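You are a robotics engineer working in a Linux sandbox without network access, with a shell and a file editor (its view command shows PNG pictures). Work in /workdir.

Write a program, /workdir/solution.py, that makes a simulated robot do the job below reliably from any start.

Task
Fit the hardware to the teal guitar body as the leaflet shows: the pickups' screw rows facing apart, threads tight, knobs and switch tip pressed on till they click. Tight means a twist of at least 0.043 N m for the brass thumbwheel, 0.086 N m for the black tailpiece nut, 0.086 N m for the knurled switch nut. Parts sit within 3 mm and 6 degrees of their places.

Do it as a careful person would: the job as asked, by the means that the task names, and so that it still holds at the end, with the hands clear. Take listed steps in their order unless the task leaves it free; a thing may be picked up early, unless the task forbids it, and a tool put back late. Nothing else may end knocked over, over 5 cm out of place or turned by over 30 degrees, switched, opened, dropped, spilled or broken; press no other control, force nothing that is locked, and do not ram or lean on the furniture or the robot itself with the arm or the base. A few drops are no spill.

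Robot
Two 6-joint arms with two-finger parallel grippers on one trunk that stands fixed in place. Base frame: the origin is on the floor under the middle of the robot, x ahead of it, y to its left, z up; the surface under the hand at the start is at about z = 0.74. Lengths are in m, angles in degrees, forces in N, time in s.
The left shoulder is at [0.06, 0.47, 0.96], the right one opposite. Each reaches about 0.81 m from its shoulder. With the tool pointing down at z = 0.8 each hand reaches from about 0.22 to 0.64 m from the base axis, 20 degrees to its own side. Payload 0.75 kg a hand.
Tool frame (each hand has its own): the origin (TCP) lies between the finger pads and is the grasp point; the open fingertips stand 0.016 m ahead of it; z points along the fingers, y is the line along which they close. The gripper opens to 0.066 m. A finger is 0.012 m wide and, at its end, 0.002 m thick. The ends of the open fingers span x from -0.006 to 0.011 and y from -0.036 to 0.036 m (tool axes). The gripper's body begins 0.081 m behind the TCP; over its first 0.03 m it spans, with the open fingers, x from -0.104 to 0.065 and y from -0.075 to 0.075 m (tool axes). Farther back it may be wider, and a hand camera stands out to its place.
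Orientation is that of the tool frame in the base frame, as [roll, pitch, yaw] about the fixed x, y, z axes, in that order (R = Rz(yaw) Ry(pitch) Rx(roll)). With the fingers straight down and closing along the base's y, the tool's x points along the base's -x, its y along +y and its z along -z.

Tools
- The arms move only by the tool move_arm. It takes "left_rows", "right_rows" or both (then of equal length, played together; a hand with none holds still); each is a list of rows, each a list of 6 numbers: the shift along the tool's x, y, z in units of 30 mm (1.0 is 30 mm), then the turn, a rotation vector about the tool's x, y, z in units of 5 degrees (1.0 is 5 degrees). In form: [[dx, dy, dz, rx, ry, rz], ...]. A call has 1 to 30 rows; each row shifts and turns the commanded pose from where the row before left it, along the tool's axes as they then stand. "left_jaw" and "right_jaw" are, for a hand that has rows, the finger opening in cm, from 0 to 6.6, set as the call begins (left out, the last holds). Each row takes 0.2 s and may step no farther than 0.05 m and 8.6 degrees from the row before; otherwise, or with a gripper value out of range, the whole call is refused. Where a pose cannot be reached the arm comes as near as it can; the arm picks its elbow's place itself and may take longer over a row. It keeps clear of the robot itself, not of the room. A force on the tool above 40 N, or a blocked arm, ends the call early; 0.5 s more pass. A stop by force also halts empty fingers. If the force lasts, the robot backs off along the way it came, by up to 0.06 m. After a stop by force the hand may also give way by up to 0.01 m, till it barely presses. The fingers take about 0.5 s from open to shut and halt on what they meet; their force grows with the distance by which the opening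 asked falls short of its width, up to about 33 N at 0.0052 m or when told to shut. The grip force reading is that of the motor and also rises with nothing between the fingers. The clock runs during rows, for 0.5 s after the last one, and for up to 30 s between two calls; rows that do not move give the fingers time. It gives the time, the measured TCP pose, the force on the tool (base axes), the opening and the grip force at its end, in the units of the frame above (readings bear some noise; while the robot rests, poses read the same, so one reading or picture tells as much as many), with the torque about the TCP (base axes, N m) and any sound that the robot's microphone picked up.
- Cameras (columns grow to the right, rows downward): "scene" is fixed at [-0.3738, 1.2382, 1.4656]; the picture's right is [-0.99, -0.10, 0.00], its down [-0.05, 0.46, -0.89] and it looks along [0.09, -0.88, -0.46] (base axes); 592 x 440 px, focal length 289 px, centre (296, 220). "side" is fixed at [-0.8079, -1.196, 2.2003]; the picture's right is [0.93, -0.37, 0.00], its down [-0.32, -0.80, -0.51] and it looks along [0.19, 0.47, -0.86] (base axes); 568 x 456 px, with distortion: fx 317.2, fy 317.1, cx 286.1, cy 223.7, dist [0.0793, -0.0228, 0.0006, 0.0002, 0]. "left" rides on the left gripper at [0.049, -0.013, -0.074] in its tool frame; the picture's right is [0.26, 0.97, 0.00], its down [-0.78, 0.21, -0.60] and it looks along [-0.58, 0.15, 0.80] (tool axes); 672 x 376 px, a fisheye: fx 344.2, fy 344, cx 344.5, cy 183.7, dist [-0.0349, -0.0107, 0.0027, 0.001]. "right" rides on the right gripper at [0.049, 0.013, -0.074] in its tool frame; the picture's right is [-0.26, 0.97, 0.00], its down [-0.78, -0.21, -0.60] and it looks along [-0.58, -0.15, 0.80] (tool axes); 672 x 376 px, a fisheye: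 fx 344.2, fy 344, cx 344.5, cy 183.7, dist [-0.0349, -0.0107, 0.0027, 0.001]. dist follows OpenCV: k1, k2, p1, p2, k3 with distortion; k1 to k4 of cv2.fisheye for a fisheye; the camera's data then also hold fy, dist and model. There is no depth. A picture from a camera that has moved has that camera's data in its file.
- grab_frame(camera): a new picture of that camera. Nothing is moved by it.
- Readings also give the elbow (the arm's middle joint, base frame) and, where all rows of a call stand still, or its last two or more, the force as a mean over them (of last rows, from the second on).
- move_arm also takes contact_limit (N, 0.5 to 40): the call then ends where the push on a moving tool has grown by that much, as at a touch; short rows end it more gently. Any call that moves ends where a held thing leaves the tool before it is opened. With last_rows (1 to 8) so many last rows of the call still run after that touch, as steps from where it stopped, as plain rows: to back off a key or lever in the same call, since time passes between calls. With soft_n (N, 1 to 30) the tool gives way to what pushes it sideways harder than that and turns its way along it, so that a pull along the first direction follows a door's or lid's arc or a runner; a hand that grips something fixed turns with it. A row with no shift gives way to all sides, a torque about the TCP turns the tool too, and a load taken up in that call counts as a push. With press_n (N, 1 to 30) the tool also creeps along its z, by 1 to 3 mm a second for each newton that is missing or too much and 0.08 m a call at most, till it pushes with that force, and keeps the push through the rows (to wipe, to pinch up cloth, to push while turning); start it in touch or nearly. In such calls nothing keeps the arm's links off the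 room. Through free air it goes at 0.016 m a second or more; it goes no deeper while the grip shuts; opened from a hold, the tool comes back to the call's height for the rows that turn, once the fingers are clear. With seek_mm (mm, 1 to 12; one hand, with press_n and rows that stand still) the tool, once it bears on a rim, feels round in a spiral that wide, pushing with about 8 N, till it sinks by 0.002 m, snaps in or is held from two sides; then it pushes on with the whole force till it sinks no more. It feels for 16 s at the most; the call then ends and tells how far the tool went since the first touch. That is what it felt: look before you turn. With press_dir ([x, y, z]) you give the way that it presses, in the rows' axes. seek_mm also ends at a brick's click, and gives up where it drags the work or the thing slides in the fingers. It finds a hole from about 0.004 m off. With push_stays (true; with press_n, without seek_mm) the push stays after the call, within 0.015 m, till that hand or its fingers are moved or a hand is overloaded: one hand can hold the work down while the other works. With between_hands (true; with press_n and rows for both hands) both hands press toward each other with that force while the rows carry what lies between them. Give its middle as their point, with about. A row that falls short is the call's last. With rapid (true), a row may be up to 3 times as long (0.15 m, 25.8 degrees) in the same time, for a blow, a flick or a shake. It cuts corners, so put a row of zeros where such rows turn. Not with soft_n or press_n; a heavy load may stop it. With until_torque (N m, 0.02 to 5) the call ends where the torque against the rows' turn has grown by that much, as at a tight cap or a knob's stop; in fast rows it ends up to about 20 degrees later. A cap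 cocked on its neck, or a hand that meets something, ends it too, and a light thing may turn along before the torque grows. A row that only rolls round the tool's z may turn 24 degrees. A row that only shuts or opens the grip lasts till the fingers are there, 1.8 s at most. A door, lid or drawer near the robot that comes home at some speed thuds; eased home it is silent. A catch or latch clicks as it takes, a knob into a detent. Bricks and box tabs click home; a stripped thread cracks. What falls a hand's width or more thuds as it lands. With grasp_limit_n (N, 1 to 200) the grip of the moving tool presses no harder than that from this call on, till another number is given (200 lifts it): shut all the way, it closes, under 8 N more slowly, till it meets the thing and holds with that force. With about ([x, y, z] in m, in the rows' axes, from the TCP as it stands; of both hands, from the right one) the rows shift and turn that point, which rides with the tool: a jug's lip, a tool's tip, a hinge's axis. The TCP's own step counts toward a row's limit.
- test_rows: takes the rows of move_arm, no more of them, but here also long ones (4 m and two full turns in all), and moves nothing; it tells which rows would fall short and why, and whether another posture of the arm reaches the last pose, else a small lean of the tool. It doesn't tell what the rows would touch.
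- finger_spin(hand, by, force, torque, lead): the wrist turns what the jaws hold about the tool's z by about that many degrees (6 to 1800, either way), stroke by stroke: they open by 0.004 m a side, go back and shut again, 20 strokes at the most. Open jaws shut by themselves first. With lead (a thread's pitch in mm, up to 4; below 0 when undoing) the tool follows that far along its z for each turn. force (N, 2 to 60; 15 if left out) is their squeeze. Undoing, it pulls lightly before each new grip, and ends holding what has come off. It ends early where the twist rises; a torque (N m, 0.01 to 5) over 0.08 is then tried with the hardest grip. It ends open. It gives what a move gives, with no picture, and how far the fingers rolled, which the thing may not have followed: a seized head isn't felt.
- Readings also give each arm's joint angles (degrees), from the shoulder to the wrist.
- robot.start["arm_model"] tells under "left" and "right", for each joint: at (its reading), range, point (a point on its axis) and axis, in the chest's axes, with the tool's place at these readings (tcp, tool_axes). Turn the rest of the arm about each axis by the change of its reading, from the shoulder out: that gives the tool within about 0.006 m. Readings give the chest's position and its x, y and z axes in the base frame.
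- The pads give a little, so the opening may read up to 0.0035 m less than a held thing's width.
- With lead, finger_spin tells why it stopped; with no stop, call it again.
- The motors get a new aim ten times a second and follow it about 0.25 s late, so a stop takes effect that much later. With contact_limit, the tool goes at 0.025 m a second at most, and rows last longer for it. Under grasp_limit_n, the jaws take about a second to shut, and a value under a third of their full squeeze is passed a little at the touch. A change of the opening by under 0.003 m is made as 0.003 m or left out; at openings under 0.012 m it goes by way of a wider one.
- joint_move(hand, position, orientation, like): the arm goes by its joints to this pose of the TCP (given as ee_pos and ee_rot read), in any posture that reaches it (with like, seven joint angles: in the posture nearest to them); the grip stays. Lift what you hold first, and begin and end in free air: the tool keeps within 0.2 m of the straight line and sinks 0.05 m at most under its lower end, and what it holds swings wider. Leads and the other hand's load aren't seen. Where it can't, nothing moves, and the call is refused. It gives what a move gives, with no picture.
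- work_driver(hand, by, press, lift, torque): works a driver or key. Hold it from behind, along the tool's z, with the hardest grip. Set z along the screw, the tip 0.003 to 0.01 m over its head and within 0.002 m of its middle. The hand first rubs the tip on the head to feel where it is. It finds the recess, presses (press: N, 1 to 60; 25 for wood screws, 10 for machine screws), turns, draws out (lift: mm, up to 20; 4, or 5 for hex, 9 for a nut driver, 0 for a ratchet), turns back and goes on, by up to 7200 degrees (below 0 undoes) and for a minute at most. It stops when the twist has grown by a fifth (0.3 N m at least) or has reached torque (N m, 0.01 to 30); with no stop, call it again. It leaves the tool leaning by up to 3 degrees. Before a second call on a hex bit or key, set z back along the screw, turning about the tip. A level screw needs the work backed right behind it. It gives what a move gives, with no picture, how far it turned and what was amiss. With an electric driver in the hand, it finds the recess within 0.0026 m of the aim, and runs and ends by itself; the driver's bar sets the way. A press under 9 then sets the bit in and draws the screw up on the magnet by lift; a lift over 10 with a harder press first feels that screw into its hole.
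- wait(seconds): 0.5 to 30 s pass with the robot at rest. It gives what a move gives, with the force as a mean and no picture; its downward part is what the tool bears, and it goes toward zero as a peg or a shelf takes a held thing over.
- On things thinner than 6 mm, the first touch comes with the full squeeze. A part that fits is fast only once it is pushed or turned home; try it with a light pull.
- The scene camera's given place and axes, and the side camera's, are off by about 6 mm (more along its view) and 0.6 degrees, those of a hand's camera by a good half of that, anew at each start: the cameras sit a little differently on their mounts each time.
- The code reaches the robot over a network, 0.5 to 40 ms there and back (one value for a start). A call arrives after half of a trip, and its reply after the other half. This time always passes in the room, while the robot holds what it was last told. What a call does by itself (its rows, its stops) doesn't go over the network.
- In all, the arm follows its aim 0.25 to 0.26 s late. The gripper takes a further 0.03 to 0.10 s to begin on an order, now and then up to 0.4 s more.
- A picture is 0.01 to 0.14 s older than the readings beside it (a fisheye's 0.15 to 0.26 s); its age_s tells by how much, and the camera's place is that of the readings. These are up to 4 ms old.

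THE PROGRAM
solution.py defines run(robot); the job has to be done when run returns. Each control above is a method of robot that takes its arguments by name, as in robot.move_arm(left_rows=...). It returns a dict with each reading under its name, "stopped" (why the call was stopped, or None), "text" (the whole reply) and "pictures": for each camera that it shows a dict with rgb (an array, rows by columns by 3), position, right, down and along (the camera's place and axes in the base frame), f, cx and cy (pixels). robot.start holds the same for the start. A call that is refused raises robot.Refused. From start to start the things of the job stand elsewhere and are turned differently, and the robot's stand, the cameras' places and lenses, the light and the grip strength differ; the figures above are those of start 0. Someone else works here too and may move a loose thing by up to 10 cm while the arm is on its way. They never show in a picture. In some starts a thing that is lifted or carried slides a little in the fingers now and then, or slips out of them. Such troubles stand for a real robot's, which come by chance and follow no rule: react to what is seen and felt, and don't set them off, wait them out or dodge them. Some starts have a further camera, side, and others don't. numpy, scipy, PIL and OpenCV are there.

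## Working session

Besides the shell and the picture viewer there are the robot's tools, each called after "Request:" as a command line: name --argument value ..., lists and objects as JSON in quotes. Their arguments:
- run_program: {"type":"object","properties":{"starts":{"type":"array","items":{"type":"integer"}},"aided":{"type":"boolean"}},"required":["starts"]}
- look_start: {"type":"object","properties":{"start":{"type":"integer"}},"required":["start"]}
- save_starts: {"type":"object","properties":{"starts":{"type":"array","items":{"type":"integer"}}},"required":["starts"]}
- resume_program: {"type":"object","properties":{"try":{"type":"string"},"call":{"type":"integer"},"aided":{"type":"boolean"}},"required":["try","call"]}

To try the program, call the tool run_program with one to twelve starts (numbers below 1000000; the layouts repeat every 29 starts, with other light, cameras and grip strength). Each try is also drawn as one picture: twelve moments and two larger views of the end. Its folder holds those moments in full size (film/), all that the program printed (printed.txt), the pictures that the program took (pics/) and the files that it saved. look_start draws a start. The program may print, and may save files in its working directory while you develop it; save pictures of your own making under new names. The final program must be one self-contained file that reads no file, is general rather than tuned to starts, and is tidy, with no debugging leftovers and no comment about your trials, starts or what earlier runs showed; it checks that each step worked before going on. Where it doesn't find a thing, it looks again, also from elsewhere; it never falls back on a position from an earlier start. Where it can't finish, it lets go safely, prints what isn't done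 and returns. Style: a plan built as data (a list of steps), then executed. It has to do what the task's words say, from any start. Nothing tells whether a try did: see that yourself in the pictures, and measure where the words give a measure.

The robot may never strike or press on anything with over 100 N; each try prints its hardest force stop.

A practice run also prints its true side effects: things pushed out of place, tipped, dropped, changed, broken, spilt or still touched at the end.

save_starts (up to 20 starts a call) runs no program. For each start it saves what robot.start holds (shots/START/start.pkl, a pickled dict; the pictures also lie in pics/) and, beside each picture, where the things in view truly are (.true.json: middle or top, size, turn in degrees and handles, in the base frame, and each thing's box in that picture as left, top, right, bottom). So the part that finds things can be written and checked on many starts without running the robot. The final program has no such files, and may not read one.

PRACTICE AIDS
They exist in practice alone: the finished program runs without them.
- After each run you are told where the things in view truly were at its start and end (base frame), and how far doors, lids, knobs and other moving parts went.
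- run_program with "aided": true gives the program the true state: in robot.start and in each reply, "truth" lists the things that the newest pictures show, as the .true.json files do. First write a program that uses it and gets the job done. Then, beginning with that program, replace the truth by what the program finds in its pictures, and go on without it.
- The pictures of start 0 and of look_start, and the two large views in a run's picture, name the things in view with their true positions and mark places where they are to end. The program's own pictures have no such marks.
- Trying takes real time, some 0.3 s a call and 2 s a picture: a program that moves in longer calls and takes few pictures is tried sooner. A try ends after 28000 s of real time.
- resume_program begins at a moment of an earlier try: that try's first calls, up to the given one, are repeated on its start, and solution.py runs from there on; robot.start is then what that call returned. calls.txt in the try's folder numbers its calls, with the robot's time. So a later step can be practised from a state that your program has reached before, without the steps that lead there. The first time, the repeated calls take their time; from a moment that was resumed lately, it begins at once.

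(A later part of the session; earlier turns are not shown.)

```bash
cd /workdir; cat dev/src/e_parts.py dev/src/g_plan.py
```

```text
# ---------------------------------------------------------------- the parts
# A part's frame lies in the middle of its underside; the fingers close along its x.

def prism(polygon, low, high):
    return np.vstack([np.c_[polygon, np.full(len(polygon), z)] for z in (low, high)])


def lathe(*profile):
    return np.vstack([np.c_[disc(diameter), np.full(36, z)] for diameter, z in profile])


def softened(polygon, reach):
    share = np.linspace(0, 1, 5)[:, None]
    return np.vstack([b + reach * (unit(a - b) * (1 - share) ** 2 + unit(c - b) * share ** 2)
                      for a, b, c in zip(np.roll(polygon, 1, 0), polygon, np.roll(polygon, -1, 0))])


def bores(diameter, z, centres=((0, 0),)):
    return np.vstack([rim(disc(diameter) + centre, z, 1.2, hole=True) for centre in centres])


def ears(diameter, distance, z):
    arc = rim(disc(diameter), z, 1.2)
    return np.vstack([carried(turn(z=angle) @ shift(y=distance), arc[arc[:, 1] > -3]) for angle in (0, 180)])


@dataclass(eq=False)
class Kind:
    name: str
    features: list      # (look, edges) or (look, corners of a convex solid)
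    solids: list        # convex solids that make up the part
    width: float        # between the pads
    grip: float         # height of the fingertips over the underside
    period: float = 0   # turn after which it is the same again; 0 if it is round
    holds: tuple = (0,)     # where along y it may be held
    upright: tuple = None   # for a part on its side: its kind when it stands, and that kind's frame in this one

    def edges(self, where, picture):
        return [(look, carried(where, shape) if shape.shape[1] == 6 else outline_of(apply(where, shape), picture.camera[:3, 3], 0.008))
                for look, shape in self.features]

    @property
    def corners(self):
        return np.vstack(self.solids)

    @property
    def height(self):
        return self.corners[:, 2].max()

    @property
    def radius(self):
        return np.hypot(*self.corners[:, :2].T).max()


SCREWS = [(9.5, 10.4 * k) for k in np.arange(6) - 2.5]
SHAFTS = [(0, 38.0 * k) for k in np.arange(4) - 1.5]
GUARD_OUTLINE = softened(np.array([(-29.5, -63.9), (10.5, -54.4), (22.6, 6.3), (26.4, 56.8), (3.9, 57.4), (-29.5, 44.3)]), 6) + [3, 0]
GUARD_HOLES = [(-2.5, -39.1), (13.6, 36.5)]
TIP_SHAPE = lathe((9.9, 0), (11.4, 5), (11.4, 13.7), (6.6, 17.9))

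PICKUP = Kind("pickup", [("pale", rim(rounded(36.6, 68.6, 3.2), 23.4, 2)), ("bright", bores(5.9, 23.5, SCREWS))],
              [prism(rounded(38, 70, 4), 0, 24)], 38, 15, 360, (0, -10, 10))
RING = Kind("pickup ring", [("bright", rim(rounded(49.4, 81.3, 4.2), 8, 2)), ("bright", rim(rounded(38.8, 70.8, 2), 8, 2, hole=True))],
            [prism(rounded(49.4, 81.3, 4.2), 0, 8)], 49.4, 2.5, 180, (0, -10, 10))
BRIDGE = Kind("bridge", [("pale", ears(13.4, 37, 10.5)), ("bright", bores(5.1, 10.5, [(0, -37), (0, 37)]))],
              [prism(rounded(13.6, 87.6, 6.8), 0, 10.5), prism(rounded(6, 62, 1), 10, 14)], 12.6, 3, 180, (0, -10, 10))
TAILPIECE = Kind("tailpiece", [("pale", ears(18.4, 41, 7.5)), ("bright", bores(6.7, 7.5, [(0, -41), (0, 41)]))],
                 [prism(rounded(19, 101, 9.5), 0, 7.5), prism(rounded(15, 61, 1), 7, 14)], 16, 3, 180, (0, -10, 10))
PANEL = Kind("control panel", [("bright", rim(rounded(34, 158, 17, 12), 18, 3))]
             + [("gold", lathe((5.8, 22), (5.8, 31), (4.8, 31.5)) + [*at, 0]) for at in SHAFTS],
             [prism(rounded(34, 158, 17), 15, 18), prism(rounded(22, 136, 11), 0, 15)]
             + [lathe((10, 18), (6, 31.5)) + [*at, 0] for at in SHAFTS], 34, 13, 180, (0, -19, 19, -38, 38))
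JACK = Kind("output jack", [("pale", rim(disc(30), 16.3, 1.5)), ("pale", rim(disc(14.2), 25.5, 1.2)), ("bright", bores(6.1, 25.5))],
            [lathe((30, 14), (30, 16.3)), lathe((15, 0), (15, 25.5))], 30, 12)
WHEEL = Kind("thumbwheel", [("gold", lathe((20.4, 3.3), (20.4, 8))), ("gold", bores(4.8, 8))], [lathe((21, 0), (21, 8))], 20.6, 2.5)
CAP_NUT = Kind("tailpiece nut", [("black", lathe((17.8, 0), (17.8, 11.5), (13.5, 13.5)))], [lathe((18, 0), (18, 13.5))], 17.8, 5)
KNOB = Kind("knob", [("pale", lathe((16.6, 14.5), (13, 17.6), (3, 19)))], [lathe((19, 0), (19, 15), (10, 19))], 19, 5)
GUARD = Kind("pickguard", [("black", prism(GUARD_OUTLINE, 0, 3)), ("bright", bores(5.2, 3, GUARD_HOLES))],
             [prism(GUARD_OUTLINE, 0, 3)], 53, -1, 360, (14,))
PLATE = Kind("switch plate", [("bright", rim(disc(33.7), 2, 1.5)), ("bright", bores(12.9, 2))], [lathe((34, 0), (34, 2))], 33.7, 0)
SWITCH_NUT = Kind("switch nut", [("pale", rim(disc(18.2), 7, 1.2)), ("pale", bores(12.2, 7))], [lathe((19, 0), (19, 7))], 18.6, 2)
TIP = Kind("switch tip", [("gold", TIP_SHAPE)], [TIP_SHAPE], 11.6, 7)


def on_its_side(kind):
    frame = shift(z=kind.radius) @ turn(x=90) @ shift(z=-kind.height / 2)
    features = [(look, apply(frame, shape)) for look, shape in kind.features if shape.shape[1] == 3]
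    return Kind(kind.name, features, [apply(frame, solid) for solid in kind.solids], kind.width, 1, 360, upright=(kind, frame))


LYING_TIP = on_its_side(TIP)


@dataclass(eq=False)
class Thing:
    kind: Kind
    pose: np.ndarray
    aboard: bool = False    # on the guitar body
    fitted: bool = False
    held: np.ndarray = None     # its pose in the frame of the tool that holds it

    @property
    def top(self):
        return apply(self.pose, self.kind.corners)[:, 2].max()


# ---------------------------------------------------------------- choosing grasps

PAD = 3.0   # the middle of the pads, along the tool's x
FIXTURES = [*((at, 5, 22) for at in POSTS), *((at, 7, 18) for at in STUDS), *((at, 11, 15) for at in STANDOFFS), (SWITCH, 13, 23)]


def hand_points(gap):
    """Points on the fingers and under the gripper's body that must stay clear."""
    fingers = [(x, side * (gap / 2 + y), FINGERTIP - back) for back in (0, 4, 9, 16, 26, 40) for side in (-1, 1)
               for x in np.linspace(-1.4 - 0.37 * back, 8.3 + 0.21 * back, 3) for y in (0, 2 + 0.43 * back)]
    return np.array(fingers + [(x, y, -72) for x in (-104, -60, 0, 35, 70) for y in (-60, -30, 0, 30, 60)])


class Relief:
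    """The height of everything known on the table, cell by cell."""
    PITCH, CORNER, CELLS = 1.5, np.array([0, -800]), (700, 1070)

    def __init__(self, body, things):
        self.heights = np.full(self.CELLS, TABLE, np.float32)
        for x in range(LEAFLET_FOOT, 900, 5):
            self.paint(apply(shift(x + 20, body[1, 3]), prism(rounded(40, 430, 1), 0, 0)), TABLE + 12 + 1.85 * (x - LEAFLET_FOOT))
        self.paint(apply(body, prism(BODY_OUTLINE, 0, 0)[:len(BODY_OUTLINE)]), TOP, convex=False)
        for mark in LANDMARKS:
            self.paint(apply(body, mark[:, :3]), TOP - 0.01)
        self.paint(apply(body, prism(rounded(260, 90, 1) + [-90, 140], 0, 0)), TOP - 0.01)
        solids = [apply(body @ at, lathe((width, height))) for at, width, height in FIXTURES]
        solids += [apply(thing.pose, solid) for thing in things for solid in thing.kind.solids]
        for solid in sorted(solids, key=lambda corners: corners[:, 2].max()):
            self.paint(solid, solid[:, 2].max())
        self.flat = ndimage.distance_transform_edt(self.heights == TOP) * self.PITCH

    def paint(self, corners, height, convex=True):
        cells = np.round((corners[:, 1::-1] - self.CORNER[::-1]) / self.PITCH * 8).astype(np.int32)
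        cv2.fillPoly(self.heights, [cv2.convexHull(cells) if convex else cells], float(height), shift=3)

    def cells(self, points):
        cells = np.clip(np.round((points[..., :2] - self.CORNER) / self.PITCH).astype(int), 0, np.array(self.CELLS) - 1)
        return cells[..., 0], cells[..., 1]

    def clearance(self, tools, gap):
        """For an array of tool poses, the least height of the hand over what lies under it."""
        points = hand_points(gap) @ tools[..., :3, :3].swapaxes(-1, -2) + tools[..., None, :3, 3]
        return (points[..., 2] - self.heights[self.cells(points)]).min(-1)

    def room(self, places, kind):
        """For an array of part poses, how far the part stays from anything but the flat top of the body."""
        outline = np.vstack([kind.corners * [share, share, 0] for share in (1, 0.8, 0.6, 0.4, 0.2)])
        return self.flat[self.cells(outline @ places[..., :3, :3].swapaxes(-1, -2) + places[..., None, :3, 3])].min(-1)


def pinch(kind, heading, lean, hold=0.0, pad=PAD):
    """The tool's pose in the frame of a part that it holds."""
    depth = min((kind.height - kind.grip) / 2, 5)
    tool = tool_pose((0, hold, 0), heading, lean) @ shift(-pad, 0, depth - FINGERTIP)
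    return raised(tool, kind.grip - apply(tool, [(8.3, 0, FINGERTIP), (-1.4, 0, FINGERTIP)])[:, 2].min())


def grasps(kind, rough):
    """Ways to hold a part, with their costs. Rough ones meet it askew and only serve to fetch it nearer."""
    leans = (0, 7, 14, 21, 28, 35, 42, 48) if rough or kind.upright else (0, 7, 14, 21, 28, 35, 41)
    limit = 32 if kind.width > 30 else 48
    askew = [(skew * limit, roll) for skew in (-1, -0.5, 0, 0.5, 1) for roll in (-8, 0, 8)] if rough else [(0, 0)]
    poses, costs = [], []
    for heading, lean, hold, (skew, roll) in itertools.product(
            (90, -90) if kind.period == 360 else (90,), sorted({*leans, *(-a for a in leans)}), kind.holds, askew):
        poses.append(raised(pinch(kind, heading + skew, lean, hold) @ turn(x=roll), abs(roll) * kind.width / 80))
        costs.append((hold / 30) ** 2 + abs(skew) / 8 + abs(roll) / 2)
    return np.array(poses), np.array(costs)


def alike(kind, place, arm):
    """All poses in which a part looks the same as in this one."""
    if kind.period:
        return np.array([place @ turn(z=angle) for angle in np.arange(0, 360, kind.period)])
    start = bearing(place[:3, 3] - arm.shoulder) - bearing(place[:2, 0])
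    return np.array([place @ turn(z=start + angle) for angle in range(0, 360, 15)])


def efforts(arm, relief, tools, gap, fitting=False):
    cost = arm.effort(tools)
    able = np.isfinite(cost)
    cost[able] += np.where(relief.clearance(tools[able], gap) < -0.6, np.inf,
                           np.where(relief.clearance(tools[able], gap + 8) < -0.6, 1.5, 0))
    if fitting:
        sight = np.degrees(np.arccos(np.clip(-tools[..., 2, :3] @ unit(UP * 10 - arm.mount[:3, 3]), -1, 1)))
        cost = 1.5 * cost + (np.maximum(sight - 35, 0) / 16) ** 2
    return cost


@dataclass
class Leg:
    """One pick and carry."""
    cost: float
    arm: Arm = None
    start: np.ndarray = None    # the part's pose, among those that look alike
    grasp: np.ndarray = None
    ends: np.ndarray = None     # poses at which it may be put
    extras: np.ndarray = None   # what each of them costs later on
    last: bool = True
    rough: bool = False


def best_leg(arms, relief, kind, start, ends_for, extras=0.0, fitting=False, rough=False):
    """The cheapest way to take a part from start to one of the poses that ends_for(arm) lists."""
    holds, costs = grasps(kind, rough)
    best = Leg(np.inf)
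    for arm in arms:
        starts, ends = alike(kind, start, arm), ends_for(arm)
        first = efforts(arm, relief, starts[:, None] @ holds, kind.width + 8) + costs
        good = np.argsort(first.min(0))[:40]
        good = good[np.isfinite(first.min(0)[good])]
        if len(good) and len(ends):
            later = np.repeat(extras, len(ends) // np.size(extras))
            total = first.min(0)[good] + (efforts(arm, relief, ends[:, None] @ holds[good], kind.width + 5, fitting) + later[:, None]).min(0)
            pick = good[total.argmin()]
            if total.min() < best.cost:
                best = Leg(total.min(), arm, starts[first[:, pick].argmin()], holds[pick], ends, later, rough=rough)
    return best


def spare_places(relief, body, kind):
    """Poses on the free, flat part of the body's top where a part can be put down for a while."""
    turns = range(0, int(kind.period), 30) if kind.period else (0,)
    places = np.array([body @ shift(x, y) @ turn(z=angle) for x in range(-180, 181, 9) for y in range(-140, 101, 9) for angle in turns])
    room = relief.room(places, kind)
    chosen = []
    for index in np.argsort(-np.minimum(room, 25) + 0.02 * places[:, 0, 3], kind="stable"):
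        place = places[index]
        if room[index] < 7 or len(chosen) > 60:
            break
        if all(apart(place, other) > (45 if kind.period else 25) or place[:3, 0] @ other[:3, 0] < 0.99 for other in chosen):
            chosen.append(place)
    return chosen


def route(arms, relief, body, thing, goal):
    """The next leg on a part's way to a goal: straight there, or to a spare place where it is taken anew."""
    kind = thing.kind
    if kind.upright:
        standing, frame = kind.upright
        places = spare_places(relief, body, standing)
        onward = np.array([best_leg(arms, relief, standing, place, lambda arm: alike(standing, goal, arm)[:], fitting=True).cost for place in places])
        places = [places[index] for index in np.argsort(onward)[:6]]
        options = dict(ends_for=lambda arm: np.vstack([alike(standing, place, arm) for place in places]) @ inverse(frame),
                       extras=np.sort(onward)[:6])
    else:
        options = dict(ends_for=lambda arm: alike(kind, goal, arm), fitting=True)
    direct = best_leg(arms, relief, kind, thing.pose, **options)
    if direct.cost < (16 if kind.upright else 5):
        return direct
    stops = spare_places(relief, body, kind)
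    extras = np.array([best_leg(arms, relief, kind, stop, **options).cost for stop in stops]) + (8 if thing.aboard else 3)
    for rough in (False, True)[:2 if kind.period else 1]:
        detour = best_leg(arms, relief, kind, thing.pose, lambda arm: np.vstack([alike(kind, stop, arm) for stop in stops] or [np.zeros((0, 4, 4))]),
                          extras, rough=rough)
        detour.last = False
        if np.isfinite(min(direct.cost, detour.cost)):
            return min(direct, detour, key=lambda leg: leg.cost)
    raise Trouble(f"no arm can bring the {kind.name} to its place")
```

```bash
cd /workdir; cat dev/hooks.py dev/x1.py dev/lib.py dev/v.py dev/lay.py dev/p1.py
```

```text
import pickle,time,os
np.set_printoptions(precision=2,suppress=True,linewidth=200)
TRUTH={};COUNT=[0];LOG=open('log.txt','w',buffering=1)
def log(*a): print(*a,file=LOG)
def snap(arm,tag=''):
    g=arm.robot.grab_frame(camera=arm.name);p=Picture(arm,g['pictures'][arm.name]);COUNT[0]+=1
    for t in g.get('truth') or []:TRUTH[t['name'],tuple(t['centre'])]=t
    pickle.dump(dict(pic=g['pictures'][arm.name],truth=g.get('truth'),hand=arm.name,read={k:v for k,v in arm.reply.items() if k not in('pictures','truth')},zero=arm.zero,base=arm.base,mount=arm.mount,sense=arm.sense),open(f'{COUNT[0]:03d}{arm.name[0]}_{tag}.pkl','wb'))
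    return p
def within(arm,point,heading,lean=0,side=0,spare=8):
    toward=bearing(np.array(point)-arm.shoulder)
    for l in range(lean,60):
        T=tool_pose(point,toward+heading,l,toward);T=pose(point,(turn(z=toward)@turn(x=side)@turn(z=-toward)@T)[:3,:3])
        if arm.solve(T)[1]<REACH-spare:return T
    return T
def setup(robot):
    A=[Arm(robot,h) for h in ('left','right')];body=shift(450,20,TOP)@turn(z=-90);S=[]
    for a in A:a.park()
    for a in A:
        c=(-70,-35) if a.side<0 else (55,-25);o=(40,0) if a.side<0 else (-50,0);P=[]
        for i,(at,z,hd,lean,side) in enumerate([(c,140,0,0,0),(c,70,70,0,0),(c,70,-70,0,0),(c,70,140*a.side,0,0),(c,80,0,0,25),(c,80,0,0,-25),(o,70,20,25,0),((-20*-a.side*3-20,-90),70,-20*a.side,-12,0)]):
            p=apply(body,[*at,z]);p+=apply(turn(z=bearing(p-a.shoulder)+hd),[(25 if not lean else 0)+.15*z,0,0])
            T=within(a,p,hd,lean,side);a.move(T,step=35,rest=1);pic=snap(a,'cal');P.append(pic)
            if i==0:measure_mount(a,[pic]);pic.place()
            g=match_body(pic,body,150,range(-24,25,3),(-12,0,12)) if not S else match_body(pic,body,36,range(-6,7,3),(-10,0,10)) if i<3 else body
            o_=sight_body(pic,g)
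            if o_:S.append(o_);body,e=calibrate(S,body)
            log(a.name,i,o_ is not None,offset(T,a.tool),e[-1].round(2),a.reply['t'])
        a.park()
    log(body[:2,3],bearing(body[:2,0]),e,*[np.r_[a.zero,a.base] for a in A])
    pickle.dump(dict(body=body,arms={a.name:(a.zero,a.base,a.mount) for a in A}),open('cal.pkl','wb'))
    return A,body
def survey(A):
    for a in A:
        for x,y,lean in [(290,420,-15),(440,450,-12),(600,450,0),(590,300,5),(440,290,-10),(290,250,-15),(290,90,-8)]+([(560,170,10)] if a.side>0 else []):
            p=np.array([x,-a.side*y,900.]);T=within(a,p,-bearing(p-a.shoulder)*.7,lean);a.move(T,step=35,rest=1);snap(a,'sur')
        a.park()
import pickle
CAL=pickle.load(open('/workdir/runs/010_start0/cal.pkl','rb'));TR=pickle.load(open('/workdir/runs/010_start0/truth.pkl','rb'))
def resume(robot):
    A=[Arm(robot,h) for h in('left','right')]
    for a,t in zip(A,([143,110,81],[169,133,96])):a.zero,a.base,a.mount=CAL['arms'][a.name];a.tint=WOOD/t
    return A,CAL['body']
def spots(word):
    o=[]
    for (n,c),t in sorted(TR.items(),key=lambda k:k[0][1][0]):
        T=shift(c[0]*1000,c[1]*1000,t['foot_top_z'][0]*1000)@turn(z=t['yaw']-(90 if word in('panel','pickguard') else 0))
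        if n.endswith(word) and all(apart(T,x)>10 for x in o):o.append(T)
    return o
def grasp(kind,heading,lean=0,hold=0,x=3.0):
    d=min((kind.height-kind.grip)/2,5)
    g=tool_pose((0,hold,0),heading,lean)@shift(-x,0,d-FINGERTIP)
    return raised(g,kind.grip-apply(g,[(8.3,0,16),(-1.4,0,16)])[:,2].min())
def st(a):r=a.reply;return 't%.0f gap %.1f ff %.0f F %s'%(r['t'],a.gap,r[a.name+'_finger_force'],r[a.name+'_contact_force'])
def see(a,kind,T,doubt=(5,5,.3,.1,.1,3),spans=(20,14,8,5,3,2),tag='see',p=None,axes=None):
    p=p or snap(a,tag);r=fit([(p,p.hidden)],kind.edges,T,doubt,spans,axes);log(' ',tag,kind.name,offset(T,r.pose).round(2),r.matched,r.seen);p.r=r
    pickle.dump((kind.name,r.pose),open(f'{COUNT[0]:03d}_{tag}.fit','wb'));return r.pose,p
def pick(a,kind,T,g,force=200):
    a.travel(T@g@shift(z=-45),jaw=OPEN,rest=1);T2,_=see(a,kind,T)
    T=T2 if kind.period else pose(T2[:3,3],T[:3,:3]);G=T@g
    a.move(G@shift(z=-kind.height+kind.grip-4),jaw=kind.width+12,step=12);a.move(G@shift(z=-3),step=5);a.trim(G@shift(z=-3),[0,0,12],.5,2);a.move(G,step=2)
    log('  at',offset(G,a.tool).round(2),st(a));a.set_jaw(0,5,grasp_limit_n=force);log('  shut',offset(G,a.tool).round(2),st(a))
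    h=inverse(a.tool)@T;e=offset(inverse(g),h);n=inverse(g).copy();n[[0,2],3]=h[[0,2],3]
    a.move(raised(a.tool,15),step=6);log('  lifted',st(a),'nominal-held',(n[:3,3]-inverse(g)[:3,3]).round(2));return n
def hover(a,kind,body,seat,h,entry):
    a.travel(raised(body@seat,entry+10)@inverse(h),rest=1);p=snap(a,'hov');m=p.hidden.copy()
    for s in kind.solids:p.cover(m,apply(p.tool@h,s),6)
    f=fit([(p,m)],body_edges,body,(1.5,1.5,.6,.1,.1,.2));log('  body',offset(body,f.pose).round(2),f.matched,f.seen,np.sqrt(np.diag(np.linalg.inv(f.weight+np.diag(1/np.square([1.5,1.5,.6,.1,.1,.2]))))).round(2))
    T,_=see(a,kind,p.tool@h,(1.5,.2,.3,.2,1. if kind.period else .2,.5),(10,6,4,3,2),'hand',p,p.tool);h2=inverse(p.tool)@T
    return f.pose,h2
def lower(a,S,h,z,step=2):
    G=raised(S,z)@inverse(h);s=a.move(G,step=step);log('  lower',z,offset(S,a.tool@h).round(2),st(a),s);return offset(S,a.tool@h)[2]
def put(a,kind,body,seat,h,entry,low):
    B,h=hover(a,kind,body,seat,h,entry);S=B@seat
    lower(a,S,h,entry+3);a.trim(raised(S,entry+3)@inverse(h),h[:3,3]);snap(a,'over');lower(a,S,h,entry-3)
    if low<entry-3:lower(a,S,h,low)
    return B,h
def leave(a,kind,T,tag='done'):
    a.set_jaw(kind.width+8);a.move(a.tool@shift(z=-35),step=10);a.set_jaw(OPEN);see(a,kind,T,(2,2,5,3,3,2),(14,8,5,3,2),tag)
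def best(a,kind,T,S,lean=0):
    o=[]
    for hd in(90,-90):
        for fl in([0,180] if kind.period==180 else [0]):
            g=grasp(kind,hd,lean);P=[T@g,S@turn(z=fl)@inverse(inverse(g))]
            if all(a.reaches(x) for x in P):o.append((sum(abs(a.solve(x)[0][5]) for x in P),hd,fl))
    _,hd,fl=min(o);return grasp(kind,hd,lean),turn(z=fl)
def facing(a,p,hd=0):return shift(*p)@turn(z=bearing(np.array(p)-a.shoulder)+hd)
def relay(R,kind,T,body,at=(0,-70)):
    g=grasp(kind,0);h=pick(R,kind,facing(R,T[:3,3]),g);S=facing(R,apply(body,[*at,0]));B,h=hover(R,kind,body,inverse(body)@S,h,0);S=B@inverse(body)@S
    lower(R,S,h,3);lower(R,S,h,-.3);leave(R,kind,S);R.park();return body@inverse(B)@S
import glob,pickle,sys
sys.path.insert(0,'/workdir/dev')
from mont import mont
exec(compile(''.join(open(f).read() for f in sorted(glob.glob('/workdir/dev/src/*.py'))),'/workdir/solution.py','exec'))
np.set_printoptions(precision=2,suppress=True,linewidth=200)
def load(f): return pickle.load(open(f,'rb'))
class Fake:
    def __init__(s,start): s.start=start
def dots(pic,edges,sc=1,im=None,col=(255,0,0),hid=False):
    if im is None:
        im=np.clip(pic.rgb,0,255).astype(np.uint8)
        if hid: im[pic.hidden>0,2]=140
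        if sc!=1: im=cv2.resize(im,None,fx=sc,fy=sc,interpolation=cv2.INTER_CUBIC)
    for p in pic.project(edges[:,:3]):
        if np.all(abs(p)<2000):cv2.circle(im,tuple(np.round(((p+.5)*sc-.5)*16).astype(int)),8,col,-1,cv2.LINE_AA,4)
    return im
def getpic(f,cal=None):
    d=load(f);arm=Arm(Fake(d['read']),d['hand'])
    arm.zero,arm.base,arm.mount=cal['arms'][d['hand']] if cal else (d['zero'],d['base'],d['mount'])
    p=Picture(arm,d['pic']);p.d=d;p.f=f;return p
def crop(p,X,half,sc,edges=None,gamma=1):
    c=p.project(np.array(X,float));x,y=np.round(c).astype(int)-half;M=np.array([[sc,0,-x*sc+(sc-1)/2],[0,sc,-y*sc+(sc-1)/2]],float)
    im=cv2.warpAffine(((p.d['pic']['rgb']/255.)**gamma*255).astype(np.uint8),M,(int(2*half*sc),int(2*half*sc)),flags=cv2.INTER_CUBIC)
    if edges is not None:
        for q in p.project(edges[:,:3])@M[:,:2].T+M[:,2]:
            if abs(q).max()<3000:cv2.circle(im,tuple(np.round(q*16).astype(int)),10,(255,0,0),-1,cv2.LINE_AA,4)
    return im
from lib import *
import os
KINDS_={k.name:k for k in globals().copy().values() if isinstance(k,Kind)}
ims=[];names=[]
for f in sys.argv[3:]:
    p=getpic(f);im=p.d['pic']['rgb'].copy()
    for g in glob.glob(os.path.dirname(f)+'/'+os.path.basename(f)[:3]+'_*.fit'):
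        n,T=load(g);E=body_edges(T,p) if n=='body' else KINDS_[n].edges(T,p)
        if E:im=dots(p,np.vstack([e for l,e in E])[::2],im=im)
    ims.append(im);names.append(os.path.basename(f))
mont(ims,'pics/a.png',int(sys.argv[1]),float(sys.argv[2]),names)
import json,glob,numpy as np,pickle
def layout(s):
    T={}
    for f in glob.glob(f'/workdir/shots/{s}/pics/*.true.json'):
        j=json.load(open(f));j=j if isinstance(j,list) else j.get('things',j)
        for t in j:T[(t['name'],tuple(t['centre']))]=t
    return list(T.values())
if __name__=='__main__':
    for s in range(29):
        L=layout(s);b=[t for t in L if 'body' in t['name']][0];o=[]
        for t in L:
            x,y,z=t['centre'];d=np.hypot(x-.06,abs(y)-.47)
            if t is not b and (d>.6 or t['tilt'] not in(0,90)):o.append(f"{t['name'].split()[-1]}({x:.2f},{y:.2f} d{d:.2f} y{t['yaw']:.0f}{' T%d'%t['tilt'] if t['tilt'] else ''})")
        print(s,len(L),b['centre'][:2],b['yaw'],' '.join(o))
from lib import *
from lay import layout
import time
st=load('runs/010_start0/001l_cal.pkl')['read'];A=[Arm(Fake(st),h) for h in('left','right')]
K={'pickup':PICKUP,'ring':RING,'bridge':BRIDGE,'tailpiece':TAILPIECE,'panel':PANEL,'jack':JACK,'thumbwheel':WHEEL,'nut':CAP_NUT,'knob':KNOB,'pickguard':GUARD,'plate':PLATE,'tip':LYING_TIP}
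def world(s):
    L=layout(s);b=[t for t in L if 'body' in t['name']][0];B=shift(b['centre'][0]*1000,b['centre'][1]*1000,TOP)@turn(z=b['yaw']);T=[]
    for t in L:
        k=SWITCH_NUT if 'switch nut' in t['name'] else K.get(t['name'].split()[-1])
        if k:T.append(Thing(k,shift(t['centre'][0]*1000,t['centre'][1]*1000,748 if k is GUARD else 740)@turn(z=t['yaw']-(90 if k in(PANEL,GUARD) else 0))))
    return B,T
PS=SLOT@turn(z=90)@shift(z=-15)
SEATS=[(PICKUP,CAVITIES[0]@turn(z=180)@shift(z=-12),0),(PICKUP,CAVITIES[1]@shift(z=-12),0),(RING,CAVITIES[0],1),(RING,CAVITIES[1],1),*[(WHEEL,p@shift(z=2),12) for p in POSTS],(BRIDGE,shift(-58,0,10),1),(TAILPIECE,shift(-108,0,1.5),1),*[(CAP_NUT,p@shift(z=9),4) for p in STUDS],(JACK,JACK_HOLE@shift(z=-14),3),(PANEL,PS,3),*[(KNOB,PS@shift(*s,21),0) for s in SHAFTS],(GUARD,shift(92,-85,5.8)@turn(z=-90),1),(PLATE,SWITCH,1),(SWITCH_NUT,SWITCH@shift(z=2),2),(LYING_TIP,SWITCH@shift(z=13),0)]
if __name__=='__main__':
  rng=np.random.default_rng(0)
  for s in map(int,sys.argv[1:]):
    B,T=world(s);o=[];t0=time.time()
    for k,seat,lg in SEATS:
        c=[t for t in T if t.kind is k and not t.fitted]
        if not c:
            while True:
                p=shift(rng.uniform(280,740),rng.uniform(-500,B[1,3]-260),740)@turn(z=rng.uniform(0,360))
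                if all(apart(p,t.pose)>t.kind.radius+30 for t in T) and np.hypot(p[0,3]-60,p[1,3]+470)<720:break
            c=[Thing(k,p)];T+=c
        t=c[0];w=k.name[:2]+k.name[-2:]+':'
        try:
          for i in range(5):
            R=Relief(B,[x for x in T if x is not t]);leg=route(A,R,B,t,raised(B@seat,lg));G=leg.start@leg.grasp
            c=efforts(leg.arm,R,leg.ends@leg.grasp,k.width+5,leg.last and not t.kind.upright)+leg.extras;e=leg.ends[c.argmin()];E=e@leg.grasp
            w+='%s%s%.0f>%.0f '%(leg.arm.name[0].upper(),'*'*leg.rough,180-tilt(G),(180-tilt(E))*np.sign(-E[2,0]))
            t.pose=e;t.aboard=True
            if leg.last and t.kind.upright:t.pose=e@t.kind.upright[1];t.kind=t.kind.upright[0]
            elif leg.last:break
        except Trouble as e:w+='FAIL '
        t.pose=B@seat;t.fitted=True;o.append(w)
    print(s,'%.0fs'%(time.time()-t0),*o,flush=True)
```

```bash
cd /workdir; cat dev/x2.py dev/mont.py; ls runs runs/010_start0 runs/011_start0 | head -150; cat runs/010_start0/log.txt; cat runs/011_start0/log.txt; python3 dev/lay.py
```

```text
def tr(p,w):return [(t['centre'],t['yaw'],t['tilt']) for t in pickle.load(open(sorted(f for f in os.listdir('.') if f.endswith('.pkl') and f[:3].isdigit())[-1],'rb'))['truth'] if t['name'].endswith(w) and t['centre'][2]>.78]
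def roll(a,to,**o):q=a.aim.copy();q[5]=to;return a.send([a.aim]*o.pop('pre',0)+[q]+[q]*o.pop('rest',0),**o)
def run(robot):
    (L,R),body=resume(robot);a=L;S=body@POSTS[1]
    a.set_jaw(29);p=snap(a,'rel');T,_=see(a,WHEEL,raised(S,8),(.1,.1,6,.05,.05,.1),p=p);log(tr(p,'wheel'))
    G=pose(T[:3,3]+[0,0,18.0],a.tool[:3,:3]);G[:2,3]=S[:2,3]
    for i in range(3):a.steer(G[:3,3]-a.tool[:3,3]);log('steer',(a.tool[:3,3]-G[:3,3]).round(2),st(a))
    for k in range(9):
        roll(a,150,jaw=29);w=G[:3,3]-a.tool[:3,3];log(k,'back',-w.round(2),a.torques().round(2),st(a))
        if np.linalg.norm(w*[1,1,.6])>.8:a.steer(w);log('  steer',(a.tool[:3,3]-G[:3,3]).round(2))
        roll(a,-150,jaw=0,pre=5,rest=2,grasp_limit_n=12,free=False);log('  turned',(a.tool[:3,3]-G[:3,3]).round(2),a.torques().round(2),a.joints[5].round(1),st(a),a.reply['text'].split('chest axes')[1][70:])
        a.set_jaw(29,2);p=snap(a,'spun');T,_=see(a,WHEEL,T,(.3,.3,4,.05,.05,.1),p=p);log('  ',tr(p,'wheel'),(T[:3,3]-S[:3,3]).round(2));G[2,3]=max(T[2,3],TOP)+18
import sys,pickle,cv2,numpy as np,glob
def mont(ims,fn,cols=2,sc=1,names=None):
    ims=[cv2.resize(i,None,fx=sc,fy=sc,interpolation=cv2.INTER_CUBIC if sc>1 else cv2.INTER_AREA) if sc!=1 else i.copy() for i in ims]
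    if names:
        for i,n in zip(ims,names): cv2.putText(i,n,(3,i.shape[0]-5),0,0.45,(255,255,0),1)
    while len(ims)%cols: ims.append(ims[0]*0)
    cv2.imwrite(fn,np.vstack([np.hstack(ims[i:i+cols]) for i in range(0,len(ims),cols)])[...,::-1])
if __name__=='__main__':
    fn,cols,sc=sys.argv[1],int(sys.argv[2]),float(sys.argv[3]);fs=sys.argv[4:]
    mont([pickle.load(open(f,'rb'))['pic']['rgb'] if f.endswith('pkl') else cv2.imread(f)[...,::-1].copy() for f in fs],fn,cols,sc,[f.split('/')[-1] for f in fs])
runs:
002_start1
004_start0
005_start0
006_start0
006_start1
006_start2
006_start3
007_start0
007_start14
007_start19
007_start26
008_start0
009_start0
010_start0
011_start0
012_start0
013_start0
014_start1
014_start2
014_start3
015_start0
016_start0

runs/010_start0:
001l_cal.pkl
002l_cal.pkl
003l_cal.pkl
004l_cal.pkl
005l_cal.pkl
006l_cal.pkl
007l_cal.pkl
008l_cal.pkl
009r_cal.pkl
010r_cal.pkl
011r_cal.pkl
012r_cal.pkl
013r_cal.pkl
014r_cal.pkl
015r_cal.pkl
016r_cal.pkl
017l_sur.pkl
018l_sur.pkl
019l_sur.pkl
020l_sur.pkl
021l_sur.pkl
022l_sur.pkl
023l_sur.pkl
024r_sur.pkl
025r_sur.pkl
026r_sur.pkl
027r_sur.pkl
028r_sur.pkl
029r_sur.pkl
030r_sur.pkl
031r_sur.pkl
032l_covpickup.pkl
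033l_covpickup.pkl
034l_covpickup.pkl
035l_picring.pkl
036l_picring.pkl
037l_picring.pkl
038l_sixbridge.pkl
039l_sixbridge.pkl
040l_sixbridge.pkl
041l_chrtailpiece.pkl
042l_chrtailpiece.pkl
043l_chrtailpiece.pkl
044l_stud.pkl
045l_stud.pkl
046l_stud.pkl
047l_post.pkl
048l_post.pkl
049l_post.pkl
050l_cav.pkl
051l_cav.pkl
052l_cav.pkl
053l_jackhole.pkl
054l_jackhole.pkl
055l_jackhole.pkl
056r_swinut.pkl
057r_swinut.pkl
058r_swinut.pkl
059r_conpanel.pkl
060r_conpanel.pkl
061r_conpanel.pkl
062r_domknob.pkl
063r_domknob.pkl
064r_domknob.pkl
065r_tainut.pkl
066r_tainut.pkl
067r_tainut.pkl
068r_swiplate.pkl
069r_swiplate.pkl
070r_swiplate.pkl
071r_brathumbwheel.pkl
072r_brathumbwheel.pkl
073r_brathumbwheel.pkl
074r_blapickguard.pkl
075r_blapickguard.pkl
076r_blapickguard.pkl
077r_outjack.pkl
078r_outjack.pkl
079r_outjack.pkl
080r_switip.pkl
081r_switip.pkl
082r_switip.pkl
083r_switch.pkl
084r_switch.pkl
085r_switch.pkl
086r_stand.pkl
087r_stand.pkl
088r_stand.pkl
cal.pkl
calls.txt
film
film.png
log.txt
pics
printed.txt
solution.py
truth.pkl

runs/011_start0:
001_see.fit
001l_see.pkl
002_hand.fit
002l_hov.pkl
003l_over.pkl
004_done.fit
004l_done.pkl
005_see.fit
005l_see.pkl
006_hand.fit
006l_hov.pkl
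007l_over.pkl
008_done.fit
008l_done.pkl
009_see.fit
009r_see.pkl
010_hand.fit
010r_hov.pkl
011_done.fit
011r_done.pkl
012_see.fit
012l_see.pkl
013_hand.fit
013l_hov.pkl
014l_over.pkl
015l_on.pkl
left 0 True [-0.6 -3.9  1.6 -0.1  0.1  0.2] 0.95 7.5
left 1 True [ 2.3  6.  -0.8 -1.1  2.   0.6] 0.82 11.6
left 2 True [ 1.1  1.2  0.7 -0.1  0.1  0.3] 0.88 16.8
left 3 True [ 0.6 -0.5  0.3  0.2  0.1  0.2] 1.16 20.1
left 4 True [-0.6  0.9  0.4 -0.3  0.1 -0.5] 0.91 26.4
left 5 True [-0.   0.3 -0.4 -0.1 -0.   0.1] 1.23 29.8
left 6 True [ 0.9  0.1  1.6  0.  -0.2 -0. ] 2.43 33.4
left 7 True [-1.3  0.4 -1.   0.1 -0.3  0.1] 0.68 35.5
right 0 True [ 5.   3.1  0.9  1.2  1.  -0.8] 3.96 41.9
right 1 True [-0.7 -6.8  0.7  1.8  0.9 -0.5] 1.21 46.1
right 2 True [-0.3  1.  -0.7 -0.3  0.1 -0.2] 1.51 52.5
right 3 True [ 1.4 -0.4  0.1  0.1  0.3  0.1] 0.63 60.5
right 4 True [ 0.8  0.2 -0.5  0.   0.1 -0.1] 0.8 66.3
right 5 True [-0.   1.3 -0.2  0.1 -0.1  0. ] 2.73 69.7
right 6 True [ 1.4  0.9  0.9  0.  -0.1  0.3] 3.11 73.3
right 7 True [-0.   0.1  1.4 -0.1  0.6 -0.1] 0.85 77.3
[447.3  31. ] -89.64305726798186 [1.5 1.4 1.1 1.8 0.6 1.4 2.5 0.7 3.2 1.4 1.9 0.7 1.2 2.6 3.2 0.8] [-1.   0.  -0.3  1.7  1.6 -1.3  0.4 -0.3 -0.6] [ 1.3  0.1 -0.2 -2.6 -0.9 -0.2 -0.4  0.3 -0.4]
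  see pickup [-0.35  1.29 -0.4   0.06 -0.    0.09] 118 178
   trim [-0.07  0.5  -0.04] -0.4
   trim [-0.14 -1.51 -0.05] -0.9
  at [ 0.62  1.    0.53 -0.18  0.22  0.25] t89 gap 50.0 ff 0 F [-8.2, 5.6, 5.1]
  shut [-0.61 -0.73  0.65  0.12  0.02  0.35] t91 gap 37.2 ff 34 F [-6.5, 3.0, 4.1]
  lifted t92 gap 37.2 ff 33 F [-2.8, 1.2, -11.6] nominal-held [ 0.6   0.   -0.65]
  body [-0.28 -0.2  -0.58  0.04 -0.11  0.09] 105 112 [0.09 0.08 0.07 0.09 0.05 0.04]
  hand pickup [ 0.19 -0.67  0.35  0.48  0.13  0.03] 112 175
  lower 3 [ 1.06  0.19  1.7   0.17 -0.22  0.14] t97 gap 37.2 ff 33 F [23.1, -25.8, -4.2] None
   trim [ 0.2  -1.06 -0.14] -1.3
   trim [ 0.9  -0.07 -0.23] -1.3
   trim [ 0.64 -0.19  0.17] -1.0
   trim [ 0.11 -1.1  -0.14] -0.6
   trim [ 0.03 -0.75 -0.15] -3.2
  lower -3 [-0.76 -1.3  -1.1  -0.34  0.27  0.15] t102 gap 37.2 ff 33 F [-19.7, 22.2, 1.2] None
  lower -13 [ -0.14  -0.28 -10.39  -0.24   0.07   0.09] t103 gap 37.2 ff 33 F [5.4, -6.5, 7.5] None
  done pickup [-1.2   1.81  5.69  3.04  0.27  0.24] 146 185
  see pickup ring [-1.04 -2.33  0.52  0.03 -0.01  0.01] 192 193
   trim [-1.01  0.36  0.05] 1.0
   trim [-1.12  0.39 -0.14] 1.1
  at [-2.5  -0.63 -1.42  0.27 -0.46 -0.15] t116 gap 61.0 ff 0 F [-5.2, 2.3, 4.3]
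  shut [-2.57 -0.44 -0.84  0.28 -0.36 -0.15] t117 gap 48.2 ff 34 F [-8.6, 2.0, 5.1]
  lifted t118 gap 48.2 ff 32 F [-1.1, 0.4, -8.2] nominal-held [2.69 0.   0.8 ]
  body [ 0.16 -0.22 -0.12  0.04 -0.11  0.06] 99 105 [0.1  0.09 0.08 0.09 0.05 0.04]
  hand pickup ring [-0.08  0.15  0.31 -0.17  0.03 -0.08] 173 188
  lower 13 [ 0.01  0.3  13.14  0.04 -0.04 -0.08] t124 gap 48.2 ff 33 F [21.0, -24.2, -2.6] None
   trim [-0.29 -0.02  0.08] 0.1
   trim [ 0.23  0.22 -0.31] 0.1
   trim [ 0.94 -0.79  0.1 ] 2.5
   trim [-1.07  0.79  0.19] 1.9
   trim [ 0.08 -0.07  0.08] 0.7
  lower 7 [ 2.41  1.57 12.15  0.46 -0.62  0.21] t128 gap 48.2 ff 33 F [-17.9, 22.9, 2.7] None
  lower 1 [ 1.37  1.82 10.33  0.56 -0.52  0.23] t130 gap 48.2 ff 33 F [8.9, -10.5, 14.2] None
  done pickup ring [ 0.79  0.01  1.85 -0.39  0.04  0.41] 156 182
  see thumbwheel [ 1.77  1.41 -0.21 -0.    0.    0.2 ] 66 67
   trim [0.88 2.57 0.44] -0.1
   trim [-1.41  0.27 -0.28] -0.4
  at [ 0.86 -2.48  0.22  0.11  0.04  0.33] t145 gap 33.0 ff 0 F [-13.7, -3.8, 3.4]
  shut [ 0.71 -2.31  0.42  0.11  0.04  0.33] t146 gap 18.6 ff 33 F [-6.0, -2.0, 2.7]
  lifted t148 gap 18.6 ff 33 F [0.9, 0.2, -7.5] nominal-held [-0.71  0.   -0.42]
  body [-0.78  0.14 -0.35  0.04  0.19  0.11] 110 120 [0.07 0.07 0.09 0.08 0.06 0.05]
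  hand thumbwheel [ 1.55 -0.1  -0.26  0.01  0.05 -0.02] 45 58
  lower 3 [-0.66 -1.73  2.96  0.13  0.19 -0.47] t153 gap 18.4 ff 33 F [14.0, 21.2, -4.1] None
  lower -0.3 [-0.56 -2.33 -0.22 -0.07  0.2  -0.25] t154 gap 18.4 ff 33 F [-10.3, -16.1, 4.9] None
  done thumbwheel [ 0.53 -2.98 -2.92  0.88  1.4   0.14] 55 69
  see thumbwheel [ 2.77  0.17 -0.21 -0.    0.   -0.2 ] 53 71
   trim [-0.08  0.03 -0.04] 0.0
  at [-0.42  0.23 -0.6  -0.13 -0.14  0.04] t169 gap 33.0 ff 0 F [3.6, -3.3, 5.4]
  shut [-0.47  0.32 -0.09 -0.24 -0.24  0.03] t170 gap 19.8 ff 33 F [-3.3, 4.8, 4.5]
  lifted t172 gap 19.8 ff 33 F [-2.0, 2.9, -8.3] nominal-held [0.55 0.   0.08]
  body [ 0.13  0.31 -0.16 -0.03 -0.02  0.09] 58 91 [0.09 0.12 0.18 0.08 0.09 0.07]
  hand thumbwheel [-0.51 -0.01 -0.05  0.    0.02 -0.  ] 55 68
  lower 25 [ 0.42  0.79 25.23 -0.01 -0.13 -0.  ] t175 gap 19.8 ff 33 F [3.1, -3.6, 4.4] None
   trim [-0.88 -0.23  0.  ] 0.2
   trim [ 0.11 -0.76  0.01] -1.1
   trim [ 0.63 -0.22  0.01] -2.0
   trim [ 0.41 -0.4   0.  ] -2.7
   trim [ 0.39 -0.4   0.  ] -2.9
  lower 19 [-0.03  0.14 19.13  0.1   0.07  0.02] t180 gap 19.8 ff 33 F [1.2, -1.3, 4.2] None
  lower 17 [-0.19 -0.33 17.56 -0.01  0.27  0.01] t181 gap 19.8 ff 33 F [2.9, -2.1, 5.1] None
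t: 209.0
left_ee_pos: [0.4098, 0.083, 0.8174]
left_ee_rot: [179.8, -2.1, 21.5]
left_contact_force: [-2.5, 3.1, 1.2]
left_mean force: [-2.92, 3.46, 1.1]
left_moment: [-0.16, 0.0, -0.01]
left_finger_gap: 0.0042
left_finger_force: 10.4
left_joint angles: [48.6, 42.2, 0.0, 72.5, -2.2, 64.4, -109.0]
left_elbow: [0.2221, 0.2859, 1.142]
right_ee_pos: [0.3243, -0.4218, 0.932]
right_ee_rot: [177.8, -1.1, 177.0]
right_contact_force: [2.4, -0.1, -2.0]
right_mean force: [2.34, 0.33, -1.15]
right_moment: [0.03, -0.02, -0.04]
right_finger_gap: 0.066
right_finger_force: 0.0
right_joint angles: [8.6, -10.7, 0.0, 127.3, 2.6, 64.1, 10.4]
right_elbow: [0.0629, -0.4701, 1.2661]
chest position: [-0.0, -0.0001, 0.96]
chest axes: [[1.0, 0.0, 0.0001], [0.0, 1.0, 0.0], [-0.0001, 0.0, 1.0]]
fingers rolled: 150.0
strokes: 2
stopped: the grip shut on nothing
[   0.73    1.92   12.33   -0.14    0.69 -110.68]
  spun thumbwheel [-1.04 -0.64  4.88  0.47 -0.81 -0.  ] 19 35
t: 300.4
left_ee_pos: [0.41, 0.078, 0.8051]
left_ee_rot: [-175.2, 0.1, -47.6]
left_contact_force: [-3.6, 5.5, 0.1]
left_mean force: [-0.31, 1.72, 0.24]
left_moment: [-0.27, -0.26, -0.11]
left_finger_gap: 0.066
left_finger_force: 0.1
left_joint angles: [50.1, 44.9, 0.0, 70.0, -5.3, 65.4, -175.3]
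left_elbow: [0.2231, 0.2752, 1.1299]
right_ee_pos: [0.3244, -0.4219, 0.9333]
right_ee_rot: [177.8, -0.8, 177.0]
right_contact_force: [0.1, 0.5, -0.7]
right_mean force: [0.29, 0.01, -0.37]
right_moment: [0.02, -0.02, 0.01]
right_finger_gap: 0.066
right_finger_force: 0.0
right_joint angles: [8.6, -11.0, 0.0, 127.3, 2.6, 64.1, 10.4]
right_elbow: [0.0608, -0.47, 1.2661]
chest position: [-0.0, -0.0001, 0.96]
chest axes: [[1.0, 0.0, 0.0], [0.0, 1.0, 0.0], [0.0, 0.0, 1.0]]
fingers rolled: 155.0
strokes: 6
[   5.31   -2.     -0.17   -2.45    5.26 -179.65]
  spun thumbwheel [-0.22  1.23 -2.15 -0.88  0.07  0.  ] 8 96
0 16 [0.447, 0.027] -90.0 jack(0.64,-0.31 d0.61 y-110) nut(0.69,-0.36 d0.64 y33)
1 16 [0.447, 0.077] -90.0 ring(0.71,0.44 d0.65 y-98) bridge(0.69,0.38 d0.64 y83)
2 16 [0.447, -0.023] -90.0 pickup(0.66,0.28 d0.63 y117) thumbwheel(0.69,-0.32 d0.64 y-32) nut(0.63,-0.29 d0.60 y96) knob(0.70,-0.45 d0.64 y-42)
3 16 [0.447, 0.027] -90.0 ring(0.70,0.34 d0.66 y-156) pickguard(0.60,-0.28 d0.57 y-93 T14) thumbwheel(0.68,-0.25 d0.66 y68) knob(0.73,-0.32 d0.69 y-93)
4 16 [0.447, 0.027] -90.0 ring(0.67,0.29 d0.63 y111) jack(0.68,-0.27 d0.65 y-141)
5 16 [0.447, 0.027] -90.0 tailpiece(0.67,0.38 d0.62 y-135) plate(0.70,-0.27 d0.67 y-122) nut(0.66,-0.21 d0.65 y-111) thumbwheel(0.67,-0.38 d0.61 y-40) nut(0.66,-0.34 d0.62 y-179)
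6 16 [0.447, 0.027] -90.0 ring(0.74,0.36 d0.69 y89) bridge(0.64,0.33 d0.60 y59) plate(0.69,-0.31 d0.65 y-52) knob(0.64,-0.22 d0.63 y23)
7 16 [0.497, 0.077] -90.0 tailpiece(0.72,0.44 d0.66 y15) pickguard(0.62,-0.22 d0.61 y-89) thumbwheel(0.72,-0.31 d0.68 y-175) nut(0.76,-0.36 d0.70 y-43)
8 16 [0.447, 0.027] -90.0 tailpiece(0.74,0.35 d0.69 y-24) plate(0.70,-0.34 d0.65 y-57) thumbwheel(0.71,-0.41 d0.66 y-46)
9 16 [0.447, 0.027] -90.0 thumbwheel(0.69,-0.25 d0.67 y52) nut(0.66,-0.13 d0.69 y18)
10 16 [0.447, 0.027] -90.0 pickup(0.65,0.29 d0.62 y85) nut(0.70,-0.26 d0.68 y178) thumbwheel(0.69,-0.40 d0.63 y174)
11 16 [0.497, 0.077] -90.0 tailpiece(0.74,0.38 d0.68 y2) pickguard(0.62,-0.23 d0.61 y-90) thumbwheel(0.68,-0.26 d0.66 y102)
12 16 [0.499, -0.014] -89.0 tailpiece(0.65,0.24 d0.63 y-81) plate(0.68,-0.43 d0.63 y-94) thumbwheel(0.75,-0.37 d0.70 y-50) nut(0.75,-0.46 d0.69 y-9)
13 16 [0.447, -0.073] -90.0 bridge(0.67,0.22 d0.66 y-124) tailpiece(0.64,0.29 d0.61 y-100)
14 16 [0.426, 0.048] -98.0 pickup(0.76,0.32 d0.71 y-25) plate(0.69,-0.34 d0.64 y-57)
15 16 [0.444, -0.023] -91.0 tailpiece(0.69,0.31 d0.65 y-11) nut(0.71,-0.35 d0.66 y-98)
16 16 [0.447, 0.077] -90.0 ring(0.68,0.45 d0.62 y-115) tailpiece(0.71,0.35 d0.66 y72) jack(0.66,-0.27 d0.63 y162) nut(0.64,-0.15 d0.66 y-48)
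17 16 [0.447, 0.077] -90.0 pickup(0.68,0.38 d0.62 y177) tailpiece(0.65,0.23 d0.63 y-180) thumbwheel(0.65,-0.18 d0.65 y126) nut(0.66,-0.24 d0.65 y25)
18 16 [0.453, 0.029] -90.0 bridge(0.71,0.27 d0.69 y-91) plate(0.58,-0.40 d0.53 y-97 T26) nut(0.67,-0.49 d0.61 y-54) knob(0.67,-0.44 d0.61 y-21)
19 16 [0.497, -0.023] -90.0 bridge(0.70,0.36 d0.65 y168) plate(0.64,-0.45 d0.58 y-60 T20) nut(0.71,-0.31 d0.67 y-114)
20 16 [0.447, 0.027] -90.0 ring(0.71,0.34 d0.67 y177) jack(0.70,-0.28 d0.67 y77) plate(0.56,-0.39 d0.51 y-125 T17)
21 16 [0.447, 0.027] -90.0 tailpiece(0.66,0.35 d0.61 y6) nut(0.71,-0.26 d0.68 y168)
22 16 [0.447, 0.027] -90.0 tailpiece(0.66,0.34 d0.62 y-64) jack(0.68,-0.35 d0.63 y40) plate(0.65,-0.28 d0.62 y-77)
23 16 [0.497, -0.023] -90.0 tailpiece(0.75,0.30 d0.71 y83) plate(0.68,-0.45 d0.62 y-79) nut(0.73,-0.29 d0.70 y-55)
24 16 [0.447, 0.027] -90.0 tailpiece(0.73,0.38 d0.67 y57) nut(0.72,-0.21 d0.71 y162)
25 16 [0.445, -0.01] -90.0 pickup(0.72,0.28 d0.69 y88) plate(0.71,-0.33 d0.67 y-51) nut(0.68,-0.39 d0.62 y-56)
26 16 [0.447, 0.127] -90.0 tailpiece(0.78,0.41 d0.72 y71) pickguard(0.55,-0.18 d0.57 y-93 T13) nut(0.66,-0.34 d0.62 y49) nut(0.65,-0.06 d0.72 y-94)
27 16 [0.497, -0.023] -90.0 bridge(0.62,0.26 d0.60 y-24) tailpiece(0.70,0.20 d0.69 y174) jack(0.72,-0.34 d0.67 y-102) knob(0.70,-0.25 d0.68 y-35)
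28 16 [0.447, 0.027] -90.0 tailpiece(0.69,0.39 d0.63 y8)
```

View /workdir/start0/pics/000_scene.png

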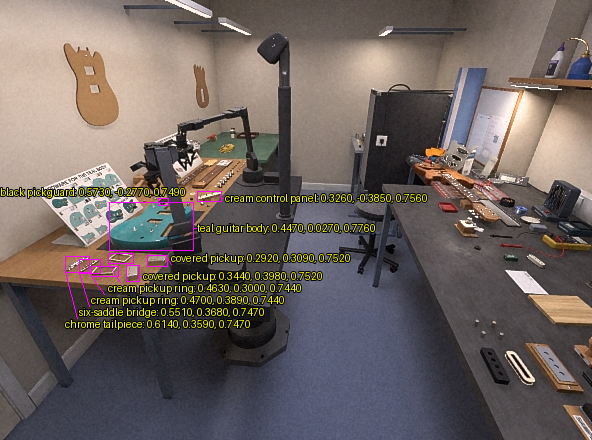

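```bash
cd /workdir; python3 dev/mont.py pics/a.png 3 0.75 runs/010_start0/0{17..31}*_sur.pkl; ls runs/007_start14 | head -80; ls runs/006_start1 | head -60
```

```text
calls.txt
film
film.png
left001g.pkl
left002g.pkl
left003g.pkl
left004g.pkl
left005g.pkl
left006g.pkl
left007g.pkl
left008g.pkl
left009g.pkl
left010g.pkl
left011g.pkl
left012g.pkl
left013g.pkl
left014g.pkl
left015g.pkl
left016t.pkl
left017t.pkl
left018t.pkl
left019t.pkl
left020t.pkl
left021t.pkl
pics
printed.txt
right001g.pkl
right002g.pkl
right003g.pkl
right004g.pkl
right005g.pkl
right006g.pkl
right007g.pkl
right008g.pkl
right009g.pkl
right010g.pkl
right011g.pkl
right012g.pkl
right013g.pkl
right014g.pkl
right015g.pkl
right016t.pkl
right017t.pkl
right018t.pkl
right019t.pkl
right020t.pkl
right021t.pkl
solution.py
calls.txt
film
film.png
log.pkl
pics
printed.txt
solution.py
```

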